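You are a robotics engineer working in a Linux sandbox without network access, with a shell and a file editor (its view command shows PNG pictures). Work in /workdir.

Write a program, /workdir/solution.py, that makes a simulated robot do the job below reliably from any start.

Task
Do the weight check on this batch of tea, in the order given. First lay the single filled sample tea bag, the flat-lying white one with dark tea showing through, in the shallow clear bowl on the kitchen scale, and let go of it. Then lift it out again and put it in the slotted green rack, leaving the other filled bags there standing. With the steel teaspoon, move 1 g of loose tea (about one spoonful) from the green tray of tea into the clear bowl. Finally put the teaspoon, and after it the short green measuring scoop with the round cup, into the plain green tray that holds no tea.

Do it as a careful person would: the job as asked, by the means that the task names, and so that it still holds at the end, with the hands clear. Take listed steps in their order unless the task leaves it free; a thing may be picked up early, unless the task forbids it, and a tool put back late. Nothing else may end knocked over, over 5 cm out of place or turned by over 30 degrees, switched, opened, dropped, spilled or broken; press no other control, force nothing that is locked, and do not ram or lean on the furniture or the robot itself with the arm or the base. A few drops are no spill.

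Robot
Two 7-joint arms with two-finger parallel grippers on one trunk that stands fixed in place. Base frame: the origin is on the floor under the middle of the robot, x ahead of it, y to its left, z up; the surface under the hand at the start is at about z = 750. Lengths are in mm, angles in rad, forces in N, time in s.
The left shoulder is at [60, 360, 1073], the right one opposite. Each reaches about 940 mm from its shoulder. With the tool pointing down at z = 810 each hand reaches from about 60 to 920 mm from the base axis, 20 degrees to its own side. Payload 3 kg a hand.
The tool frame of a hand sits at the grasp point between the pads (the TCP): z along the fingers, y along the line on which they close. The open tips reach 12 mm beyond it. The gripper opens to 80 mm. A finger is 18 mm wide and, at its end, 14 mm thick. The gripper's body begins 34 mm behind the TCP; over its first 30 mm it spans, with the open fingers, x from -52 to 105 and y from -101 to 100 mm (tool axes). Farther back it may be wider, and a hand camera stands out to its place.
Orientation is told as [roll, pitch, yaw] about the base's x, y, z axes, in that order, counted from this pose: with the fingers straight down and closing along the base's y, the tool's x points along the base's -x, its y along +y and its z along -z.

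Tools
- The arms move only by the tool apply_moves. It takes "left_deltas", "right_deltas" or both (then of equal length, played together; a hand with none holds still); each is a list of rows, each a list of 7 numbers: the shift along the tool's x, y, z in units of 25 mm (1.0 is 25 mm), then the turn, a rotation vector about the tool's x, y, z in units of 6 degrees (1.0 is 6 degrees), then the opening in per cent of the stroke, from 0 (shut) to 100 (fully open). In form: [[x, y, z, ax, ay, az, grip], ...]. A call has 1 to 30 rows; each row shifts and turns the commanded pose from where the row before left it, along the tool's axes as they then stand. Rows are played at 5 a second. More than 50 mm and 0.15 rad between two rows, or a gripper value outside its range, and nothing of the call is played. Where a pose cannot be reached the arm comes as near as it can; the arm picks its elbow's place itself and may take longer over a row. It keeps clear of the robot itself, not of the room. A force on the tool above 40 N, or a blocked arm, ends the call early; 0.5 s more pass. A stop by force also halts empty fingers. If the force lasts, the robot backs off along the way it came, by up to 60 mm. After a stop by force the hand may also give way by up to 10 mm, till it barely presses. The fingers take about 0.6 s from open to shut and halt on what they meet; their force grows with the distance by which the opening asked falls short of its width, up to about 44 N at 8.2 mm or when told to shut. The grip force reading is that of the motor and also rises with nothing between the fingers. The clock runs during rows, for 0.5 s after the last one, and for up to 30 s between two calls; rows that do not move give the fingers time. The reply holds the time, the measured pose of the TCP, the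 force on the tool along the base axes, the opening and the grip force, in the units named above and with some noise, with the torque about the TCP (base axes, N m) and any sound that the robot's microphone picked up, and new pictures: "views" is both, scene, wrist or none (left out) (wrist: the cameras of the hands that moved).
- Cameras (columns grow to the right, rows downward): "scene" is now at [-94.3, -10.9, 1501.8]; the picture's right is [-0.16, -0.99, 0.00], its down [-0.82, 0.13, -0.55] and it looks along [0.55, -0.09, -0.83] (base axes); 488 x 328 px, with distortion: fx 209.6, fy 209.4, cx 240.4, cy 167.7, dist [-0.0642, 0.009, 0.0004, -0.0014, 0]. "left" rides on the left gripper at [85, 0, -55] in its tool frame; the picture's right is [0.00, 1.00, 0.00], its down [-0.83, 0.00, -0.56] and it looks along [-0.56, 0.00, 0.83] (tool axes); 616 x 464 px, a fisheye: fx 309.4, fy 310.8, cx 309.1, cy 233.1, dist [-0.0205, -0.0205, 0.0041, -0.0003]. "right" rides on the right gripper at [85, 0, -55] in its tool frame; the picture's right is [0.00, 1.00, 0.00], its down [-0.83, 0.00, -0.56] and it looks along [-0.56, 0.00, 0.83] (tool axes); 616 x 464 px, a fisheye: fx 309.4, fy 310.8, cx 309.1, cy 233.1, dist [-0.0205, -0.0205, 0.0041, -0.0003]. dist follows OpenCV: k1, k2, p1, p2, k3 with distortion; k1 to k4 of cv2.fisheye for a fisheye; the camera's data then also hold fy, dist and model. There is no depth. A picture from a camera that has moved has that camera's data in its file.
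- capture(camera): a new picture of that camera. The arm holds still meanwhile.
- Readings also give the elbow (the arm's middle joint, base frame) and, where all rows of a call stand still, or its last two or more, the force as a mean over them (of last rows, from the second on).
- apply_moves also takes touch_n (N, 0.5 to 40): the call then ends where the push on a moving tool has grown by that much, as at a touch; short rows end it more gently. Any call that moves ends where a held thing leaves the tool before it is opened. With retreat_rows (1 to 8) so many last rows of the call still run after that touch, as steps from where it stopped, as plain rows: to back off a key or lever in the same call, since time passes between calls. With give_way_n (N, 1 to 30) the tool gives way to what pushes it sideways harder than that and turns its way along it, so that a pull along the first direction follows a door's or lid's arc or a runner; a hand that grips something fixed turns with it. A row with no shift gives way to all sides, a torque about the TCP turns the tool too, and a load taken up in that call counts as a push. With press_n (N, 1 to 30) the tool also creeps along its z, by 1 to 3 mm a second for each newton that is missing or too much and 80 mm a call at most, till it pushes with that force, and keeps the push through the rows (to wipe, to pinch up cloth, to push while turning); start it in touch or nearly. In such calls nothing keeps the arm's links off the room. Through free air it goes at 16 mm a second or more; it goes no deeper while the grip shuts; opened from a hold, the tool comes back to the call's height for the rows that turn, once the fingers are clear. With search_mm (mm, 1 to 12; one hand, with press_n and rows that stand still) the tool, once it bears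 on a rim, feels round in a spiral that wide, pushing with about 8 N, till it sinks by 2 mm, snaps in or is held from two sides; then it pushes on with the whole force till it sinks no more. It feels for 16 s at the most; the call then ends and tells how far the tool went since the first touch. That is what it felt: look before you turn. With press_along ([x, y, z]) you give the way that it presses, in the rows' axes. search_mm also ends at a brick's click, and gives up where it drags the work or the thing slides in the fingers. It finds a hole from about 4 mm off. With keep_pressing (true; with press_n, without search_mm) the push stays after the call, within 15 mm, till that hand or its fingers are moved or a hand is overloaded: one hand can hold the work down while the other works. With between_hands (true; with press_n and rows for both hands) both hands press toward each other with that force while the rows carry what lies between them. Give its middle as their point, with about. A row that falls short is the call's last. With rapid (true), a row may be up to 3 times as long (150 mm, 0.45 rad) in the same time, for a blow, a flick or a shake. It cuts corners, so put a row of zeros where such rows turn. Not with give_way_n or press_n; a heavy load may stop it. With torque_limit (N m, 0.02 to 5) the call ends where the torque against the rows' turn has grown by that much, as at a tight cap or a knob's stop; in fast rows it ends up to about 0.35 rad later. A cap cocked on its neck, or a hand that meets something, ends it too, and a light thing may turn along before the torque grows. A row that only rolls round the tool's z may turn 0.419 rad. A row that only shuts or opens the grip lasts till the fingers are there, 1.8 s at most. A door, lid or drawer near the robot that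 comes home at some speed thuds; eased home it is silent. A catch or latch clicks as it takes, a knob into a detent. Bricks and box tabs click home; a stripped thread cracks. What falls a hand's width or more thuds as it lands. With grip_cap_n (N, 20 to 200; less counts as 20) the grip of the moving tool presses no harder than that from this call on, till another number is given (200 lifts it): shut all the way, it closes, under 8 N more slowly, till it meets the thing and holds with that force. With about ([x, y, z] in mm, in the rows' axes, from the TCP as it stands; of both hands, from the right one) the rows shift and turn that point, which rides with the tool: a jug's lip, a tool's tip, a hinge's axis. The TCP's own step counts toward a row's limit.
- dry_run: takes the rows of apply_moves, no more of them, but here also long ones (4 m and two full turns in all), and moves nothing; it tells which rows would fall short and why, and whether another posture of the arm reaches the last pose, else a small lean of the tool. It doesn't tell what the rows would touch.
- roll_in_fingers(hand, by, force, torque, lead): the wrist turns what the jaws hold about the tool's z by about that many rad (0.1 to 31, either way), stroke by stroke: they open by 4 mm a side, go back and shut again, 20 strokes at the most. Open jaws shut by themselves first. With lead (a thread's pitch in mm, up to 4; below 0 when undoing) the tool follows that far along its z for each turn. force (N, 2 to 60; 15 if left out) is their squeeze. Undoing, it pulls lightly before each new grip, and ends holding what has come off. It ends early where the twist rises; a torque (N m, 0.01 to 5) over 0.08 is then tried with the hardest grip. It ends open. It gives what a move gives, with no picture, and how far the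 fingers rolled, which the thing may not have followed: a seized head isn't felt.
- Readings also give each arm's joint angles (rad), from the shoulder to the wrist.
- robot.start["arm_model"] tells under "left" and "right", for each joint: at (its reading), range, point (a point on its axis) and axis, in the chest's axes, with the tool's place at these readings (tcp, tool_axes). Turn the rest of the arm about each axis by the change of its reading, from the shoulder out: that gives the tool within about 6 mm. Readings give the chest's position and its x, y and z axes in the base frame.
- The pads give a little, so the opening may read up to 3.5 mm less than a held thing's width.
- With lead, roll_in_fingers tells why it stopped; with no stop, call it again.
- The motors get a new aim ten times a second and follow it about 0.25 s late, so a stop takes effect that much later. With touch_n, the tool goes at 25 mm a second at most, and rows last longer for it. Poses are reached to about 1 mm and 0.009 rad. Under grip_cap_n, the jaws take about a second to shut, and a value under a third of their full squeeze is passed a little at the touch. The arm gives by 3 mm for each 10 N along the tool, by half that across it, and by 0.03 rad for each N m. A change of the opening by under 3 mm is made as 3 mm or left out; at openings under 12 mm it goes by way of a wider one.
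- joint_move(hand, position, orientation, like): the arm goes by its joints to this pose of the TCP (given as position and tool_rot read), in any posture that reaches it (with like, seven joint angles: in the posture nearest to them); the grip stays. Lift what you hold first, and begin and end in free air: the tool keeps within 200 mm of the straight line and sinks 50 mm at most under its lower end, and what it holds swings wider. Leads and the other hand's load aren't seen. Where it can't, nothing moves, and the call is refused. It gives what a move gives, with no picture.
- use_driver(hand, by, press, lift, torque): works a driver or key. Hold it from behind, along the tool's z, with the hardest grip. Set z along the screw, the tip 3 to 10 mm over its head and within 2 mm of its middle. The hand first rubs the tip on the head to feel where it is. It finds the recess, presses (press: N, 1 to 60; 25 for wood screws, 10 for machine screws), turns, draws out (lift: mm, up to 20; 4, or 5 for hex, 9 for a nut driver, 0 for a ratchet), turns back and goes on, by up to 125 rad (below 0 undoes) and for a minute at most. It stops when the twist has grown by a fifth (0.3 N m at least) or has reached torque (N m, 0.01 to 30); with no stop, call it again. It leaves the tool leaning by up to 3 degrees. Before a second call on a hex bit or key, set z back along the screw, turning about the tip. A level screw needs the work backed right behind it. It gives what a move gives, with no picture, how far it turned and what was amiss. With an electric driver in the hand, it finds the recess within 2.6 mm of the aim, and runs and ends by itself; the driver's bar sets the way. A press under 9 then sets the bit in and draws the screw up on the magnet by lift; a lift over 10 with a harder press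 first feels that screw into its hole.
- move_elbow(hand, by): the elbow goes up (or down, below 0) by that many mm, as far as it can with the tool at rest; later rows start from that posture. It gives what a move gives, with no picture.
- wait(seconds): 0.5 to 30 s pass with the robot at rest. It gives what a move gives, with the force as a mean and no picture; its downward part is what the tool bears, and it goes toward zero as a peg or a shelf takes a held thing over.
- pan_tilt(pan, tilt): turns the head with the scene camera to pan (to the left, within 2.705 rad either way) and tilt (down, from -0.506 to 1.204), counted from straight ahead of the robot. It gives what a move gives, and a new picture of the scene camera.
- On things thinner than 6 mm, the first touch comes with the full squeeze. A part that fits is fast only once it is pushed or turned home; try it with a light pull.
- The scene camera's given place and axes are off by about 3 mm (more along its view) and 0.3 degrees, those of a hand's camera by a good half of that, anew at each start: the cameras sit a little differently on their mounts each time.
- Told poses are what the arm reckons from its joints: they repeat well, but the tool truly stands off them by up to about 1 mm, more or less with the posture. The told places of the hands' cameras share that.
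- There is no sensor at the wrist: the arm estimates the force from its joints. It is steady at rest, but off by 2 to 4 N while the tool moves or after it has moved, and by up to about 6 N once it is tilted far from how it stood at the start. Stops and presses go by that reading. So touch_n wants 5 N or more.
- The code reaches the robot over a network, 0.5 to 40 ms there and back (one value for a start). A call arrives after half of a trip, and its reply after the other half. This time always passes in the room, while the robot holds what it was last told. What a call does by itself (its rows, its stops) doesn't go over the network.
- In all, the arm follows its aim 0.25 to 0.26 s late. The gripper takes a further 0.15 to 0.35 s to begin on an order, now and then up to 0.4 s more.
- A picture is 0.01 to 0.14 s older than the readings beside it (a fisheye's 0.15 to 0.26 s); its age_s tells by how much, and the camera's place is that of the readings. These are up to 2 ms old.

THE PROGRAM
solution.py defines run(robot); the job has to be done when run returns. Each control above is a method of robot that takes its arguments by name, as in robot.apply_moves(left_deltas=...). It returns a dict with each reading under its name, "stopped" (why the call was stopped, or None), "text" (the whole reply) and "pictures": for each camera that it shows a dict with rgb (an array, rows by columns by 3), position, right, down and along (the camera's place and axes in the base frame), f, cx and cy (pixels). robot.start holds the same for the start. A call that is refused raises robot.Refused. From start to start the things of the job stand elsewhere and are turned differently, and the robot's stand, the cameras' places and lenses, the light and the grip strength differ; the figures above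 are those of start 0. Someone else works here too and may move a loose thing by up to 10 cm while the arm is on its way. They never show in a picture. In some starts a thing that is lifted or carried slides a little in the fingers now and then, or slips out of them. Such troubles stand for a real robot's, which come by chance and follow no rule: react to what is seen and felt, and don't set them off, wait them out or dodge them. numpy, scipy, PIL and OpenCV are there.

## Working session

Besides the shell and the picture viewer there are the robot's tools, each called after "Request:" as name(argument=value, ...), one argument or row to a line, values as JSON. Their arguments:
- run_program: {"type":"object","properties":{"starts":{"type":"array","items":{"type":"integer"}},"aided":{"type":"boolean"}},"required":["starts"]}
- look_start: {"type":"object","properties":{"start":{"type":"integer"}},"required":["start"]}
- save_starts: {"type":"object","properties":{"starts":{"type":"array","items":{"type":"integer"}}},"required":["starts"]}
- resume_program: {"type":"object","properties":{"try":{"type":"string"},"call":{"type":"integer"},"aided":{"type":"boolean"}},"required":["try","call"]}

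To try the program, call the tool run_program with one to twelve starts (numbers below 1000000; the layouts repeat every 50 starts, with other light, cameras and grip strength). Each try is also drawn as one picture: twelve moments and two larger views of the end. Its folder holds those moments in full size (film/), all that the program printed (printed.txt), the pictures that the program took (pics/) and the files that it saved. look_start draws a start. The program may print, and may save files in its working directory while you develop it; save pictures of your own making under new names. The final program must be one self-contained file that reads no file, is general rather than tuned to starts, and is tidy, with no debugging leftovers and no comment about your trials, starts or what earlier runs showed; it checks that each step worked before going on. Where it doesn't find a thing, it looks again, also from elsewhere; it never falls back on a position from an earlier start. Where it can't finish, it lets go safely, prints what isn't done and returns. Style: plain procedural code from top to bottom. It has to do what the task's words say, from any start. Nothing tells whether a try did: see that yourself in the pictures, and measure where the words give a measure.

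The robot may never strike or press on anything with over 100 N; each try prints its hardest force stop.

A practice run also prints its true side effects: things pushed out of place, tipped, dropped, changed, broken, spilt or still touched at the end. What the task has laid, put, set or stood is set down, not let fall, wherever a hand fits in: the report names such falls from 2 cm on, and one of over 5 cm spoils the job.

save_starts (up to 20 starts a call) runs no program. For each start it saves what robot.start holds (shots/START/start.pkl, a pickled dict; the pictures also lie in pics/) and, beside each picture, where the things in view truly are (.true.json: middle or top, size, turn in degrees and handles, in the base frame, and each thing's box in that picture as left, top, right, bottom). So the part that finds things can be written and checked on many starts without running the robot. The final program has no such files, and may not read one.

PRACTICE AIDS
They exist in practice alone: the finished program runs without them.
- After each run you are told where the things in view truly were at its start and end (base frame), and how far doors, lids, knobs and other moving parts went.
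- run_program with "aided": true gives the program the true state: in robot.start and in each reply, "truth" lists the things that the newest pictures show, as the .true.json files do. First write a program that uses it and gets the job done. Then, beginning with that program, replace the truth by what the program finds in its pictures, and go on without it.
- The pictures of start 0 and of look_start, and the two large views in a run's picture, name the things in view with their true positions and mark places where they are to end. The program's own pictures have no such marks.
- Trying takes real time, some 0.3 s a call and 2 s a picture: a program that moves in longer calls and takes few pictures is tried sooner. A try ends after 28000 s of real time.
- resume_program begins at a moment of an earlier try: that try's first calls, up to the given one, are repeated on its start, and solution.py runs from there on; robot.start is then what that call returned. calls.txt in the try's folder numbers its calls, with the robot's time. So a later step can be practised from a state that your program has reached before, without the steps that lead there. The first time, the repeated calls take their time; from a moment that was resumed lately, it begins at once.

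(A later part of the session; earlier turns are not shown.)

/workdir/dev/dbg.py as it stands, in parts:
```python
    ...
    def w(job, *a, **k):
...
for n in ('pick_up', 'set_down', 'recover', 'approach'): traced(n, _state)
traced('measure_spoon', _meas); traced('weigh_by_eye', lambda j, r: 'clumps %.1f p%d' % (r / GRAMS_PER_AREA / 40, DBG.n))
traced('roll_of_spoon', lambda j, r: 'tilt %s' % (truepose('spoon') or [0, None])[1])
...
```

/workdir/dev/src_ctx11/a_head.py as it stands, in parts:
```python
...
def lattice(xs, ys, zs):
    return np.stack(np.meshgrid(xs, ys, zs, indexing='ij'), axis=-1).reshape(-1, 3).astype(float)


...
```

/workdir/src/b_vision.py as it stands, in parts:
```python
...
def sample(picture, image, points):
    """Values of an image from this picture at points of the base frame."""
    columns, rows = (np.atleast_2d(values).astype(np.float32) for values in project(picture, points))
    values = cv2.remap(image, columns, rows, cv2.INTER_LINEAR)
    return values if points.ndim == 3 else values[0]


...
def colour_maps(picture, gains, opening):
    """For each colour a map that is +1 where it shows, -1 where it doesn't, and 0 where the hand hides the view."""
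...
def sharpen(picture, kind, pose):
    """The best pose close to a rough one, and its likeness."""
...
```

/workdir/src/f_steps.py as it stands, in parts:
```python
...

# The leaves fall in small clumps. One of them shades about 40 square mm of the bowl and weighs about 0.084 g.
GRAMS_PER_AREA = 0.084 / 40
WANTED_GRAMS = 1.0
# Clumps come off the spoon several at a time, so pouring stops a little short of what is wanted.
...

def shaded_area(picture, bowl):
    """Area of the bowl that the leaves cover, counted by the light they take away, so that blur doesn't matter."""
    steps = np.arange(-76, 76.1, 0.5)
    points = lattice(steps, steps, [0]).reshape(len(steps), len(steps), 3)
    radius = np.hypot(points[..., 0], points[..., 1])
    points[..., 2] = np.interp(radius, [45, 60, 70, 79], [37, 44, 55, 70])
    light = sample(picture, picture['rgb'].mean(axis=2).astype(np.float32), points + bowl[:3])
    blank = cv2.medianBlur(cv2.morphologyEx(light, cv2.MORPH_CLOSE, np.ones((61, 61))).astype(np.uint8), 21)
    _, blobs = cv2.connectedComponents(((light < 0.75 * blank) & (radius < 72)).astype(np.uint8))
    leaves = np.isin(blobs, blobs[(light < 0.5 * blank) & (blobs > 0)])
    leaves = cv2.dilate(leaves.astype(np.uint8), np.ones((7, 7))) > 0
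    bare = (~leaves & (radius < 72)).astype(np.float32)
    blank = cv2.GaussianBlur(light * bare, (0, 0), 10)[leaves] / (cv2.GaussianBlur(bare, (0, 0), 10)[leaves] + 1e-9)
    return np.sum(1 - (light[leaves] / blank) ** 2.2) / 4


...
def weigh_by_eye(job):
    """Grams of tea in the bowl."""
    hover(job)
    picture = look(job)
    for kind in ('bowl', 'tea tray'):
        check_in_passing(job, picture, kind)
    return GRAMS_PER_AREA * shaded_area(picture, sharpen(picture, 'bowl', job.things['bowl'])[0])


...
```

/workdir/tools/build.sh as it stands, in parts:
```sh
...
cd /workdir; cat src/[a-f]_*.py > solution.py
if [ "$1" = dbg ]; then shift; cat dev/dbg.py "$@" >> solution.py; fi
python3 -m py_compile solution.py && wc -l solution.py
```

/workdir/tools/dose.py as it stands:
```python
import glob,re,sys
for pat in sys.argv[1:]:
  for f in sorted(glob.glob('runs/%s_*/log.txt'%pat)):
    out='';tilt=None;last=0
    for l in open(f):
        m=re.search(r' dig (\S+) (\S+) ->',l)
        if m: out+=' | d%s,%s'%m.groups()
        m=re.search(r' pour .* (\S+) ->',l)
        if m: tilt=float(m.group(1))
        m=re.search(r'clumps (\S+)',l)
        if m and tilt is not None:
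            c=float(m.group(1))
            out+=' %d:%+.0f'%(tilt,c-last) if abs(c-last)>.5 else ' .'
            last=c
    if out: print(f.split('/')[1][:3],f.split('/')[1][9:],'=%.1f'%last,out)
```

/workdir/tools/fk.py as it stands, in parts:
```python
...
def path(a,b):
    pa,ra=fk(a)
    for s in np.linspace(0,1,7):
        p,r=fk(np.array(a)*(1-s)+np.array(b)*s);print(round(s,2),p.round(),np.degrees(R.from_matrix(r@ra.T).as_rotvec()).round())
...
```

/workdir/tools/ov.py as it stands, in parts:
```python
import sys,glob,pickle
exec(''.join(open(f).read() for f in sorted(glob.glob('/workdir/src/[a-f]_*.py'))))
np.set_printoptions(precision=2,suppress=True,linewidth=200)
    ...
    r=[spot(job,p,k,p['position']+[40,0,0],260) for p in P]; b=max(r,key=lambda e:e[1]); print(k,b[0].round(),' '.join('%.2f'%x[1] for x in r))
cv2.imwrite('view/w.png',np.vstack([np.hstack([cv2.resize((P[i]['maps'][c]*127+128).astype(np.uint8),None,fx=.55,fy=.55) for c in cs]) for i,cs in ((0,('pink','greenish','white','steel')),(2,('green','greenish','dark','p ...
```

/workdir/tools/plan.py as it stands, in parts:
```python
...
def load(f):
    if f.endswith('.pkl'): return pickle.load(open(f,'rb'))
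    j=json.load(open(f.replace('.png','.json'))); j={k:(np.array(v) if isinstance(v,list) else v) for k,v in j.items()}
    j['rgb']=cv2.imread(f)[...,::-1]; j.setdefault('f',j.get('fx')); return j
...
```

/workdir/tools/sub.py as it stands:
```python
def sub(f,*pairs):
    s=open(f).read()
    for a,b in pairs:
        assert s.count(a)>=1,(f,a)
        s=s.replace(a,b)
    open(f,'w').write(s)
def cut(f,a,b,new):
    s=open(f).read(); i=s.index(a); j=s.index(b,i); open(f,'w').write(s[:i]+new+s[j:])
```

```bash
cd /workdir; python3 tools/dose.py 080 | cut -c1-330; grep "spot pic bag" runs/080_start375/log.txt | sed -n 3,5p | cut -c1-150; cat tools/fin.py; cat > tools/lastw.py <<'E'
import sys,glob,pickle
exec(''.join(open(f).read() for f in sorted(glob.glob('/workdir/src/[a-f]_*.py'))))
T=[]
for pat in sys.argv[1:]:
  for d in sorted(glob.glob('runs/'+pat)):
    fs=sorted(glob.glob(d+'/p*weigh*.pkl'))
    if not fs: continue
    p=pickle.load(open(fs[-1],'rb')); b=p['things']['bowl']
    s=np.arange(-70,70,.35); pts=lattice(s,s,[0]).reshape(len(s),len(s),3); pts[...,2]=np.interp(np.hypot(pts[...,0],pts[...,1]),[45,60,70,79],[37,44,55,70])
    v=sample(p,p['rgb'],pts+b[:3]).copy(); cv2.putText(v,'%s %.1f'%(d[5:],shaded_area(p,b)/40),(4,16),0,.55,(255,0,0),1); T.append(v)
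while len(T)%4: T.append(T[0]*0)
cv2.imwrite('view/w.png',np.vstack([np.hstack(T[i:i+4]) for i in range(0,len(T),4)])[...,::-1])
E
python3 tools/lastw.py '080_*' '078_*'
```

```text
080 353 =12.9  | d0,77 26:+3 . 42:+1 . 52:+4 55:+2 59:-1 . . | d-30,65.40363 19:+1 26:+4
080 375 =10.9  | d0,77 26:+2 37:+2 42:+1 47:+3 50:+2 . . . . | d-30,61.73993 . . 33:+1 . . . . . . . . . | d30,58.872066 . .
080 404 =11.3  | d0,77 26:+1 39:+6 42:+1 . 49:+2 53:+1
080 67 =12.3  | d0,77 . . 47:+6 . 54:+1 57:+1 . . | d-30,65.31787 . . 33:+1 . . . . . 54:+1 57:+2
  96.6   spot pic bag [ 676.7 -262.2  785.   120.3] 130 -> ([ 671.6 -269.   785.   115.4] 0.63) p12 err [  -5.4    0.  -154.6] tilt None
  99.7   spot pic bag [ 676.7 -262.2  785.   120.3] 130 -> ([ 671.1 -269.1  785.   114.7] 0.63) p13 err [  -5.9   -0.1 -155.3] tilt None
 112.4   spot pic bag [ 671.1 -269.1  785.   114.7] 130 -> ([ 670.7 -269.4  785.   114.9] 0.63) p16 err [  -6.3   -0.4 -155.1] tilt None
# fin.py dirs: rectified bowl at the last weigh_by_eye, with the area count
import sys,glob,pickle
exec(''.join(open(f).read() for f in sorted(glob.glob('src/[a-f]_*.py'))))
ims=[]
for d in sys.argv[1:]:
    p=pickle.load(open(sorted(glob.glob(d+'/p*_weigh_by_eye.pkl'))[-1],'rb')); p['maps']=colour_maps(p,p['gains'],p['last']['right_opening'])
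    b,sc=sharpen(p,'bowl',p['things']['bowl'])
    steps = np.arange(-66, 66, 0.4)
    points = lattice(steps, steps, [0]).reshape(len(steps), len(steps), 3)
    points[..., 2] = np.interp(np.hypot(points[..., 0], points[..., 1]), [45, 60, 70, 79], [37, 44, 55, 70])
    im=sample(p,p['rgb'],points+b[:3])[...,::-1].copy()
    cv2.putText(im,'%s %.1f'%(d[5:],shaded_area(p,b)/40),(2,14),0,0.5,(255,0,0),1); ims.append(im)
while len(ims)%5: ims.append(ims[0]*0)
cv2.imwrite('view/a.png',np.vstack([np.hstack(ims[i:i+5]) for i in range(0,len(ims),5)]))
```

View /workdir/view/w.png

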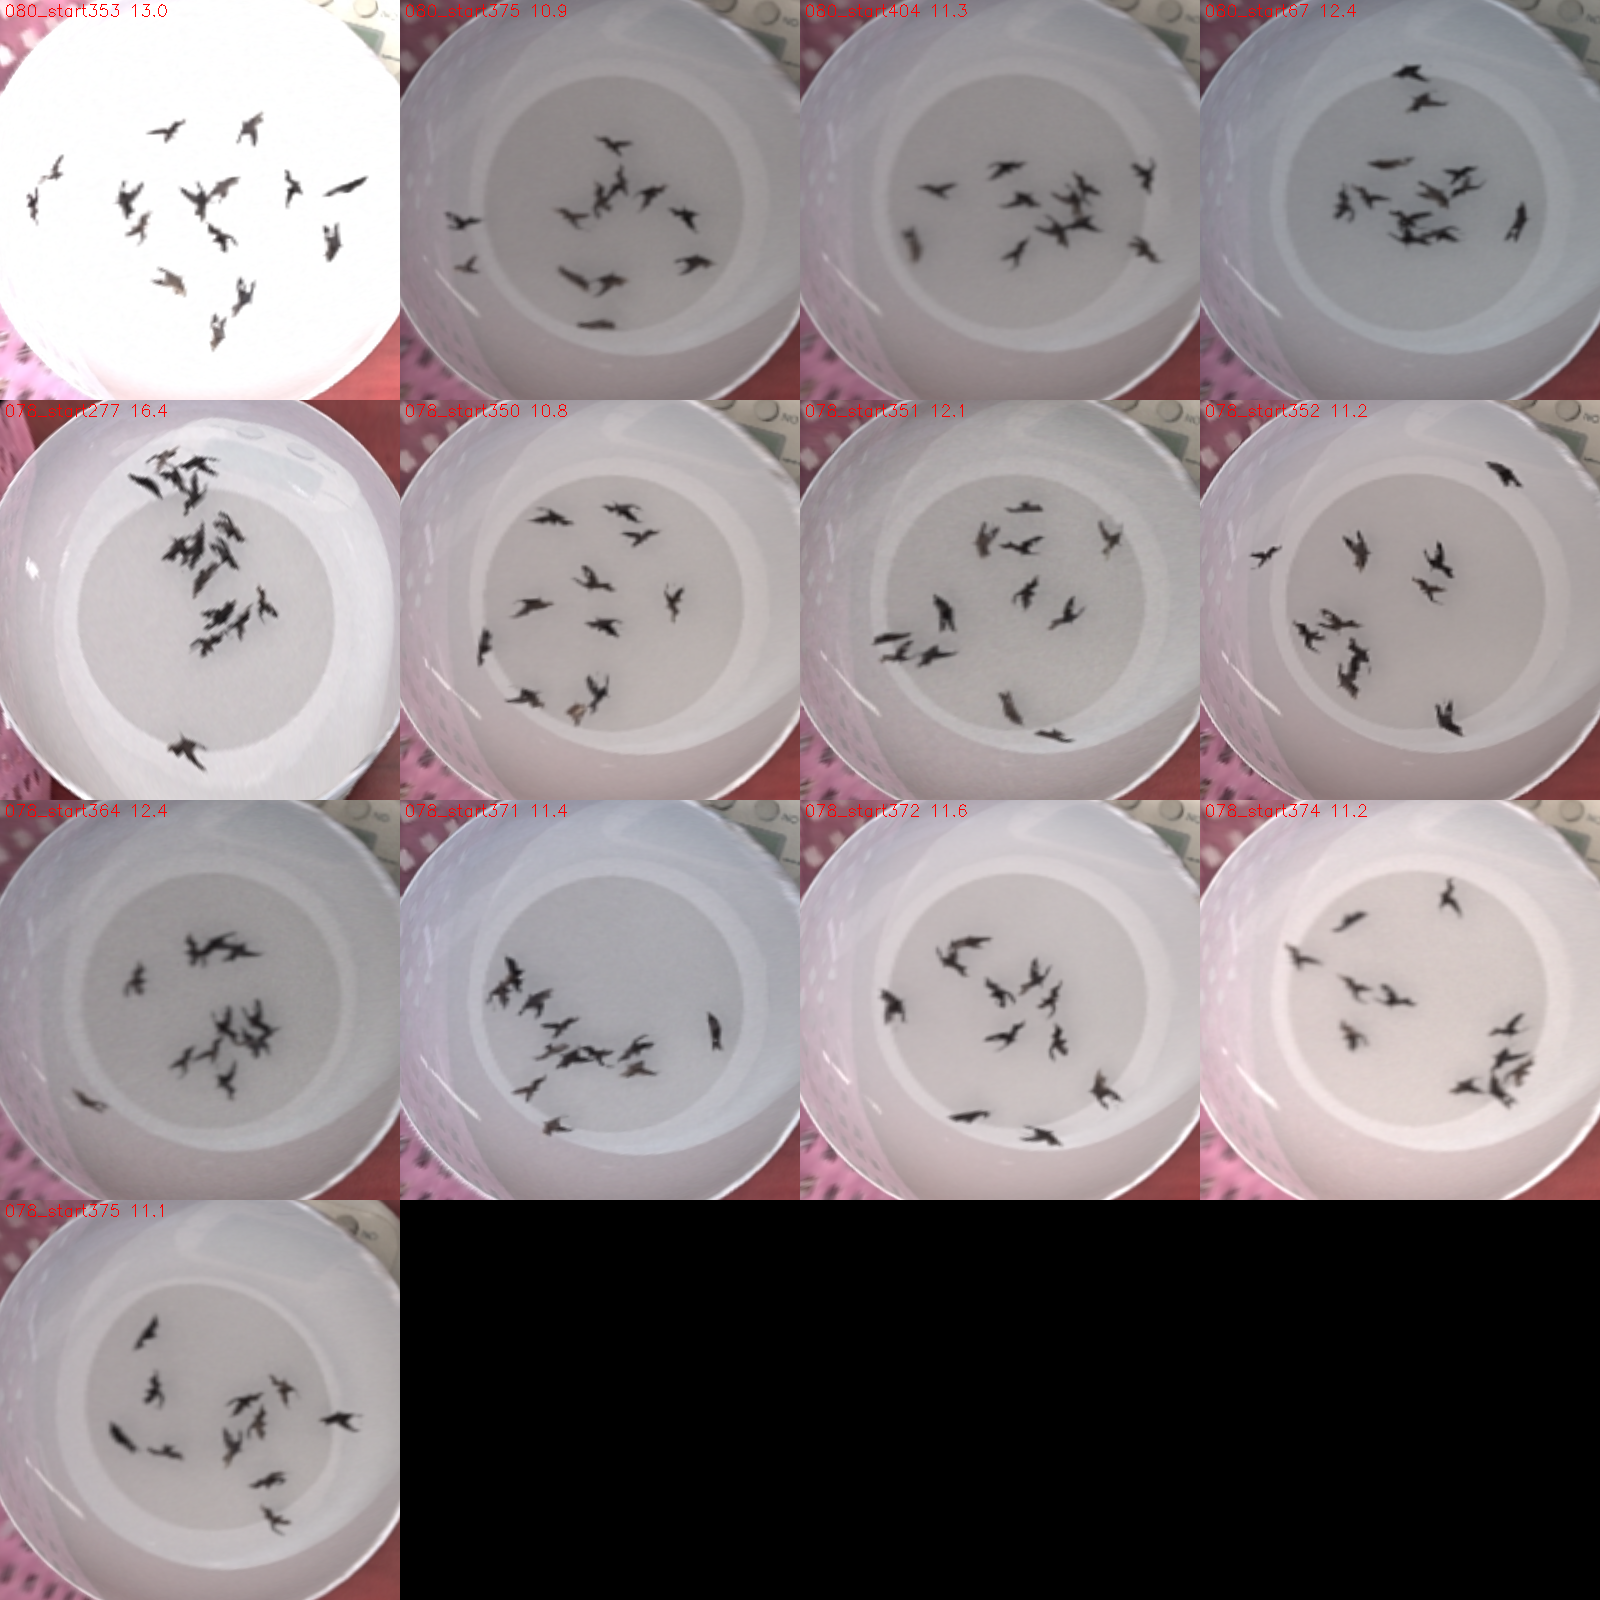

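```bash
cd /workdir; cat > tools/cnt.py <<'E'
import sys,glob,pickle
from multiprocessing import Pool
exec(''.join(open(f).read() for f in sorted(glob.glob('/workdir/src/[a-f]_*.py'))))
def areas(f):
    picture=pickle.load(open(f,'rb')); picture['maps']=colour_maps(picture,picture['gains'],6); bowl=sharpen(picture,'bowl',picture['things']['bowl'])[0]
    steps = np.arange(-76, 76.1, 0.5)
    points = lattice(steps, steps, [0]).reshape(len(steps), len(steps), 3)
    radius = np.hypot(points[..., 0], points[..., 1])
    points[..., 2] = np.interp(radius, [45, 60, 70, 79], [37, 44, 55, 70])
    light = sample(picture, picture['rgb'].mean(axis=2).astype(np.float32), points + bowl[:3])
    blank = cv2.medianBlur(cv2.morphologyEx(light, cv2.MORPH_CLOSE, np.ones((61, 61))).astype(np.uint8), 21)
    _, blobs = cv2.connectedComponents(((light < 0.75 * blank) & (radius < 72)).astype(np.uint8))
    leaves = np.isin(blobs, blobs[(light < 0.5 * blank) & (blobs > 0)])
    leaves = cv2.dilate(leaves.astype(np.uint8), np.ones((7, 7))) > 0
    bare = (~leaves & (radius < 72)).astype(np.float32)
    blank = cv2.GaussianBlur(light * bare, (0, 0), 10)[leaves] / (cv2.GaussianBlur(bare, (0, 0), 10)[leaves] + 1e-9)
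    groups=cv2.connectedComponents(leaves.astype(np.uint8))[1][leaves]
    return np.bincount(groups,(1 - (light[leaves] / blank) ** 2.2) / 4)[1:]
if __name__=='__main__':
    fs=[f for pat in sys.argv[1:] for f in sorted(glob.glob('runs/%s/p*weigh*.pkl'%pat))]
    A=dict(zip(fs,Pool(2).map(areas,fs))); pickle.dump(A,open('dev/areas.pkl','wb'))
    al=np.concatenate(list(A.values())); print(np.histogram(al,np.arange(0,170,5))[0])
    for d in sorted({f.split('/')[1] for f in fs}):
        L=[A[f] for f in fs if f.split('/')[1]==d]
        print(d,' '.join('%d'%sum(max(1,round(x/40)) for x in a if x>10) for a in L),'| area %.1f'%(L[-1].sum()/40), np.sort(L[-1]).round().astype(int).tolist())
E
python3 tools/cnt.py '080_*' '078_*' '075_*' '069_*'
```

```text
[  0   0   8   3  38  83 325 228 350 170 102  42  16  23  34  52  40  27
  28  10   2  11  30  11   3   6  16  13   5   0   8  10   1]
069_start303 0 0 3 4 4 5 5 6 6 6 7 8 8 8 9 9 11 | area 11.1 [33, 76, 79, 255]
069_start304 0 1 2 7 7 8 8 9 9 12 | area 11.4 [31, 34, 38, 41, 49, 72, 77, 113]
069_start307 0 1 2 4 4 6 10 10 10 10 10 12 | area 12.4 [35, 38, 40, 40, 43, 44, 48, 209]
069_start311 0 1 2 3 3 7 7 9 9 9 9 9 10 11 11 | area 10.8 [30, 40, 46, 108, 209]
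069_start315 0 1 1 1 1 1 7 7 9 11 | area 11.7 [31, 36, 36, 46, 58, 79, 90, 91]
069_start316 0 1 5 7 7 8 8 11 | area 12.1 [36, 48, 48, 59, 293]
069_start368 0 4 4 4 4 10 10 10 11 | area 11.4 [40, 41, 43, 44, 44, 44, 51, 65, 82]
069_start418 0 0 2 2 2 2 2 2 3 4 4 4 4 6 7 8 8 11 | area 10.7 [37, 45, 50, 65, 78, 155]
075_start127 0 1 1 1 4 4 4 5 5 5 5 5 5 5 5 5 5 7 7 7 7 9 10 10 9 10 10 10 12 | area 12.1 [34, 41, 42, 44, 51, 271]
075_start177 0 1 1 1 1 3 6 6 5 5 6 5 6 5 6 6 6 6 8 8 8 8 9 9 10 10 10 10 13 | area 13.0 [38, 46, 84, 158, 193]
075_start227 0 5 10 10 14 | area 14.5 [40, 47, 47, 48, 55, 159, 182]
075_start70 0 4 6 6 6 7 7 7 13 | area 13.6 [32, 33, 48, 48, 86, 89, 208]
075_start71 0 1 3 4 4 7 7 7 7 10 10 10 10 10 11 | area 11.4 [37, 40, 41, 41, 43, 45, 94, 115]
075_start72 0 1 1 2 2 3 5 10 10 10 | area 10.7 [29, 47, 78, 80, 98, 98]
075_start73 0 2 6 10 11 11 11 11 12 12 | area 11.8 [28, 36, 38, 40, 41, 42, 58, 78, 109]
075_start74 0 1 6 6 8 10 11 11 15 | area 15.1 [30, 37, 41, 44, 49, 74, 86, 242]
078_start277 0 1 1 1 1 3 3 6 6 6 15 | area 15.8 [55, 156, 175, 245]
078_start350 0 4 5 8 11 | area 10.7 [32, 35, 39, 41, 42, 44, 45, 75, 76]
078_start351 0 2 2 3 6 6 8 8 12 | area 12.0 [19, 28, 40, 43, 45, 47, 55, 91, 113]
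078_start352 0 1 1 1 2 4 4 4 6 6 7 7 7 8 11 | area 11.2 [24, 42, 53, 54, 85, 189]
078_start364 0 1 2 3 3 5 7 7 7 7 7 8 8 8 8 9 9 9 9 9 9 9 10 10 10 10 10 10 10 10 10 10 12 | area 12.4 [31, 45, 45, 136, 241]
078_start371 0 1 1 1 9 10 10 10 9 11 11 11 11 11 12 | area 11.5 [28, 31, 42, 358]
078_start372 0 1 2 2 5 5 5 5 7 8 9 9 9 9 9 9 11 | area 11.5 [30, 33, 42, 51, 54, 84, 166]
078_start374 0 1 2 5 6 9 9 9 9 9 9 11 | area 11.0 [32, 33, 36, 39, 42, 43, 43, 173]
078_start375 0 2 7 7 7 9 9 11 | area 11.1 [33, 33, 38, 41, 42, 44, 47, 165]
080_start353 0 4 4 5 5 9 10 10 10 10 11 15 | area 12.9 [18, 21, 29, 31, 32, 38, 39, 44, 72, 75, 116]
080_start375 0 2 4 5 8 11 11 11 11 11 11 11 12 11 11 12 12 11 12 12 12 12 12 12 | area 10.9 [22, 32, 33, 34, 38, 38, 46, 79, 112]
080_start404 0 1 7 8 8 10 11 | area 11.3 [35, 35, 40, 40, 41, 42, 47, 173]
080_start67 0 0 0 6 7 7 8 8 8 8 8 9 9 9 9 9 9 10 12 | area 12.3 [36, 40, 43, 49, 82, 243]
```

```bash
cd /workdir; python3 - <<'E'
import sys; sys.path.insert(0,'tools')
from sub import *
sub('src/f_steps.py',
("""# The leaves fall in small clumps. One of them shades about 40 square mm of the bowl and weighs about 0.084 g.
GRAMS_PER_AREA = 0.084 / 40
""","""# The leaves fall in small clumps. One of them shades about this many square mm of the bowl and weighs this much.
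CLUMP_AREA = 40
CLUMP_GRAMS = 0.084
"""),
('''def shaded_area(picture, bowl):
    """Area of the bowl that the leaves cover, counted by the light they take away, so that blur doesn't matter."""''',
'''def count_clumps(picture, bowl):
    """Clumps of leaves in the bowl. Those that touch are counted by the light they take away, which blur keeps."""'''),
("""    leaves = cv2.dilate(leaves.astype(np.uint8), np.ones((7, 7))) > 0
""","""    _, groups = cv2.connectedComponents(cv2.dilate(leaves.astype(np.uint8), np.ones((7, 7))))
    leaves = groups > 0
"""),
("""    return np.sum(1 - (light[leaves] / blank) ** 2.2) / 4
""","""    areas = np.bincount(groups[leaves], 1 - (light[leaves] / blank) ** 2.2) / 4
    return sum(max(1, round(area / CLUMP_AREA)) for area in areas if area > 10)
"""),
("return GRAMS_PER_AREA * shaded_area(","return CLUMP_GRAMS * count_clumps("))
sub('dev/dbg.py',("r / GRAMS_PER_AREA / 40","r / CLUMP_GRAMS"))
sub('tools/lastw.py',("shaded_area(p,b)/40","count_clumps(p,b)"))
E
tools/build.sh dbg; python3 - <<'E'
import sys,glob,pickle
exec(''.join(open(f).read() for f in sorted(glob.glob('/workdir/src/[a-f]_*.py'))))
fs=sorted(glob.glob('/workdir/runs/080_start353/p*weigh*.pkl'))
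print([count_clumps(p,p['things']['bowl']) for p in map(lambda f:pickle.load(open(f,'rb')),fs)])
E
awk 'length>120' src/*.py
```

```text
1373 solution.py
[0, 4, 4, 5, 5, 9, 10, 9, 10, 10, 12, 15]
```

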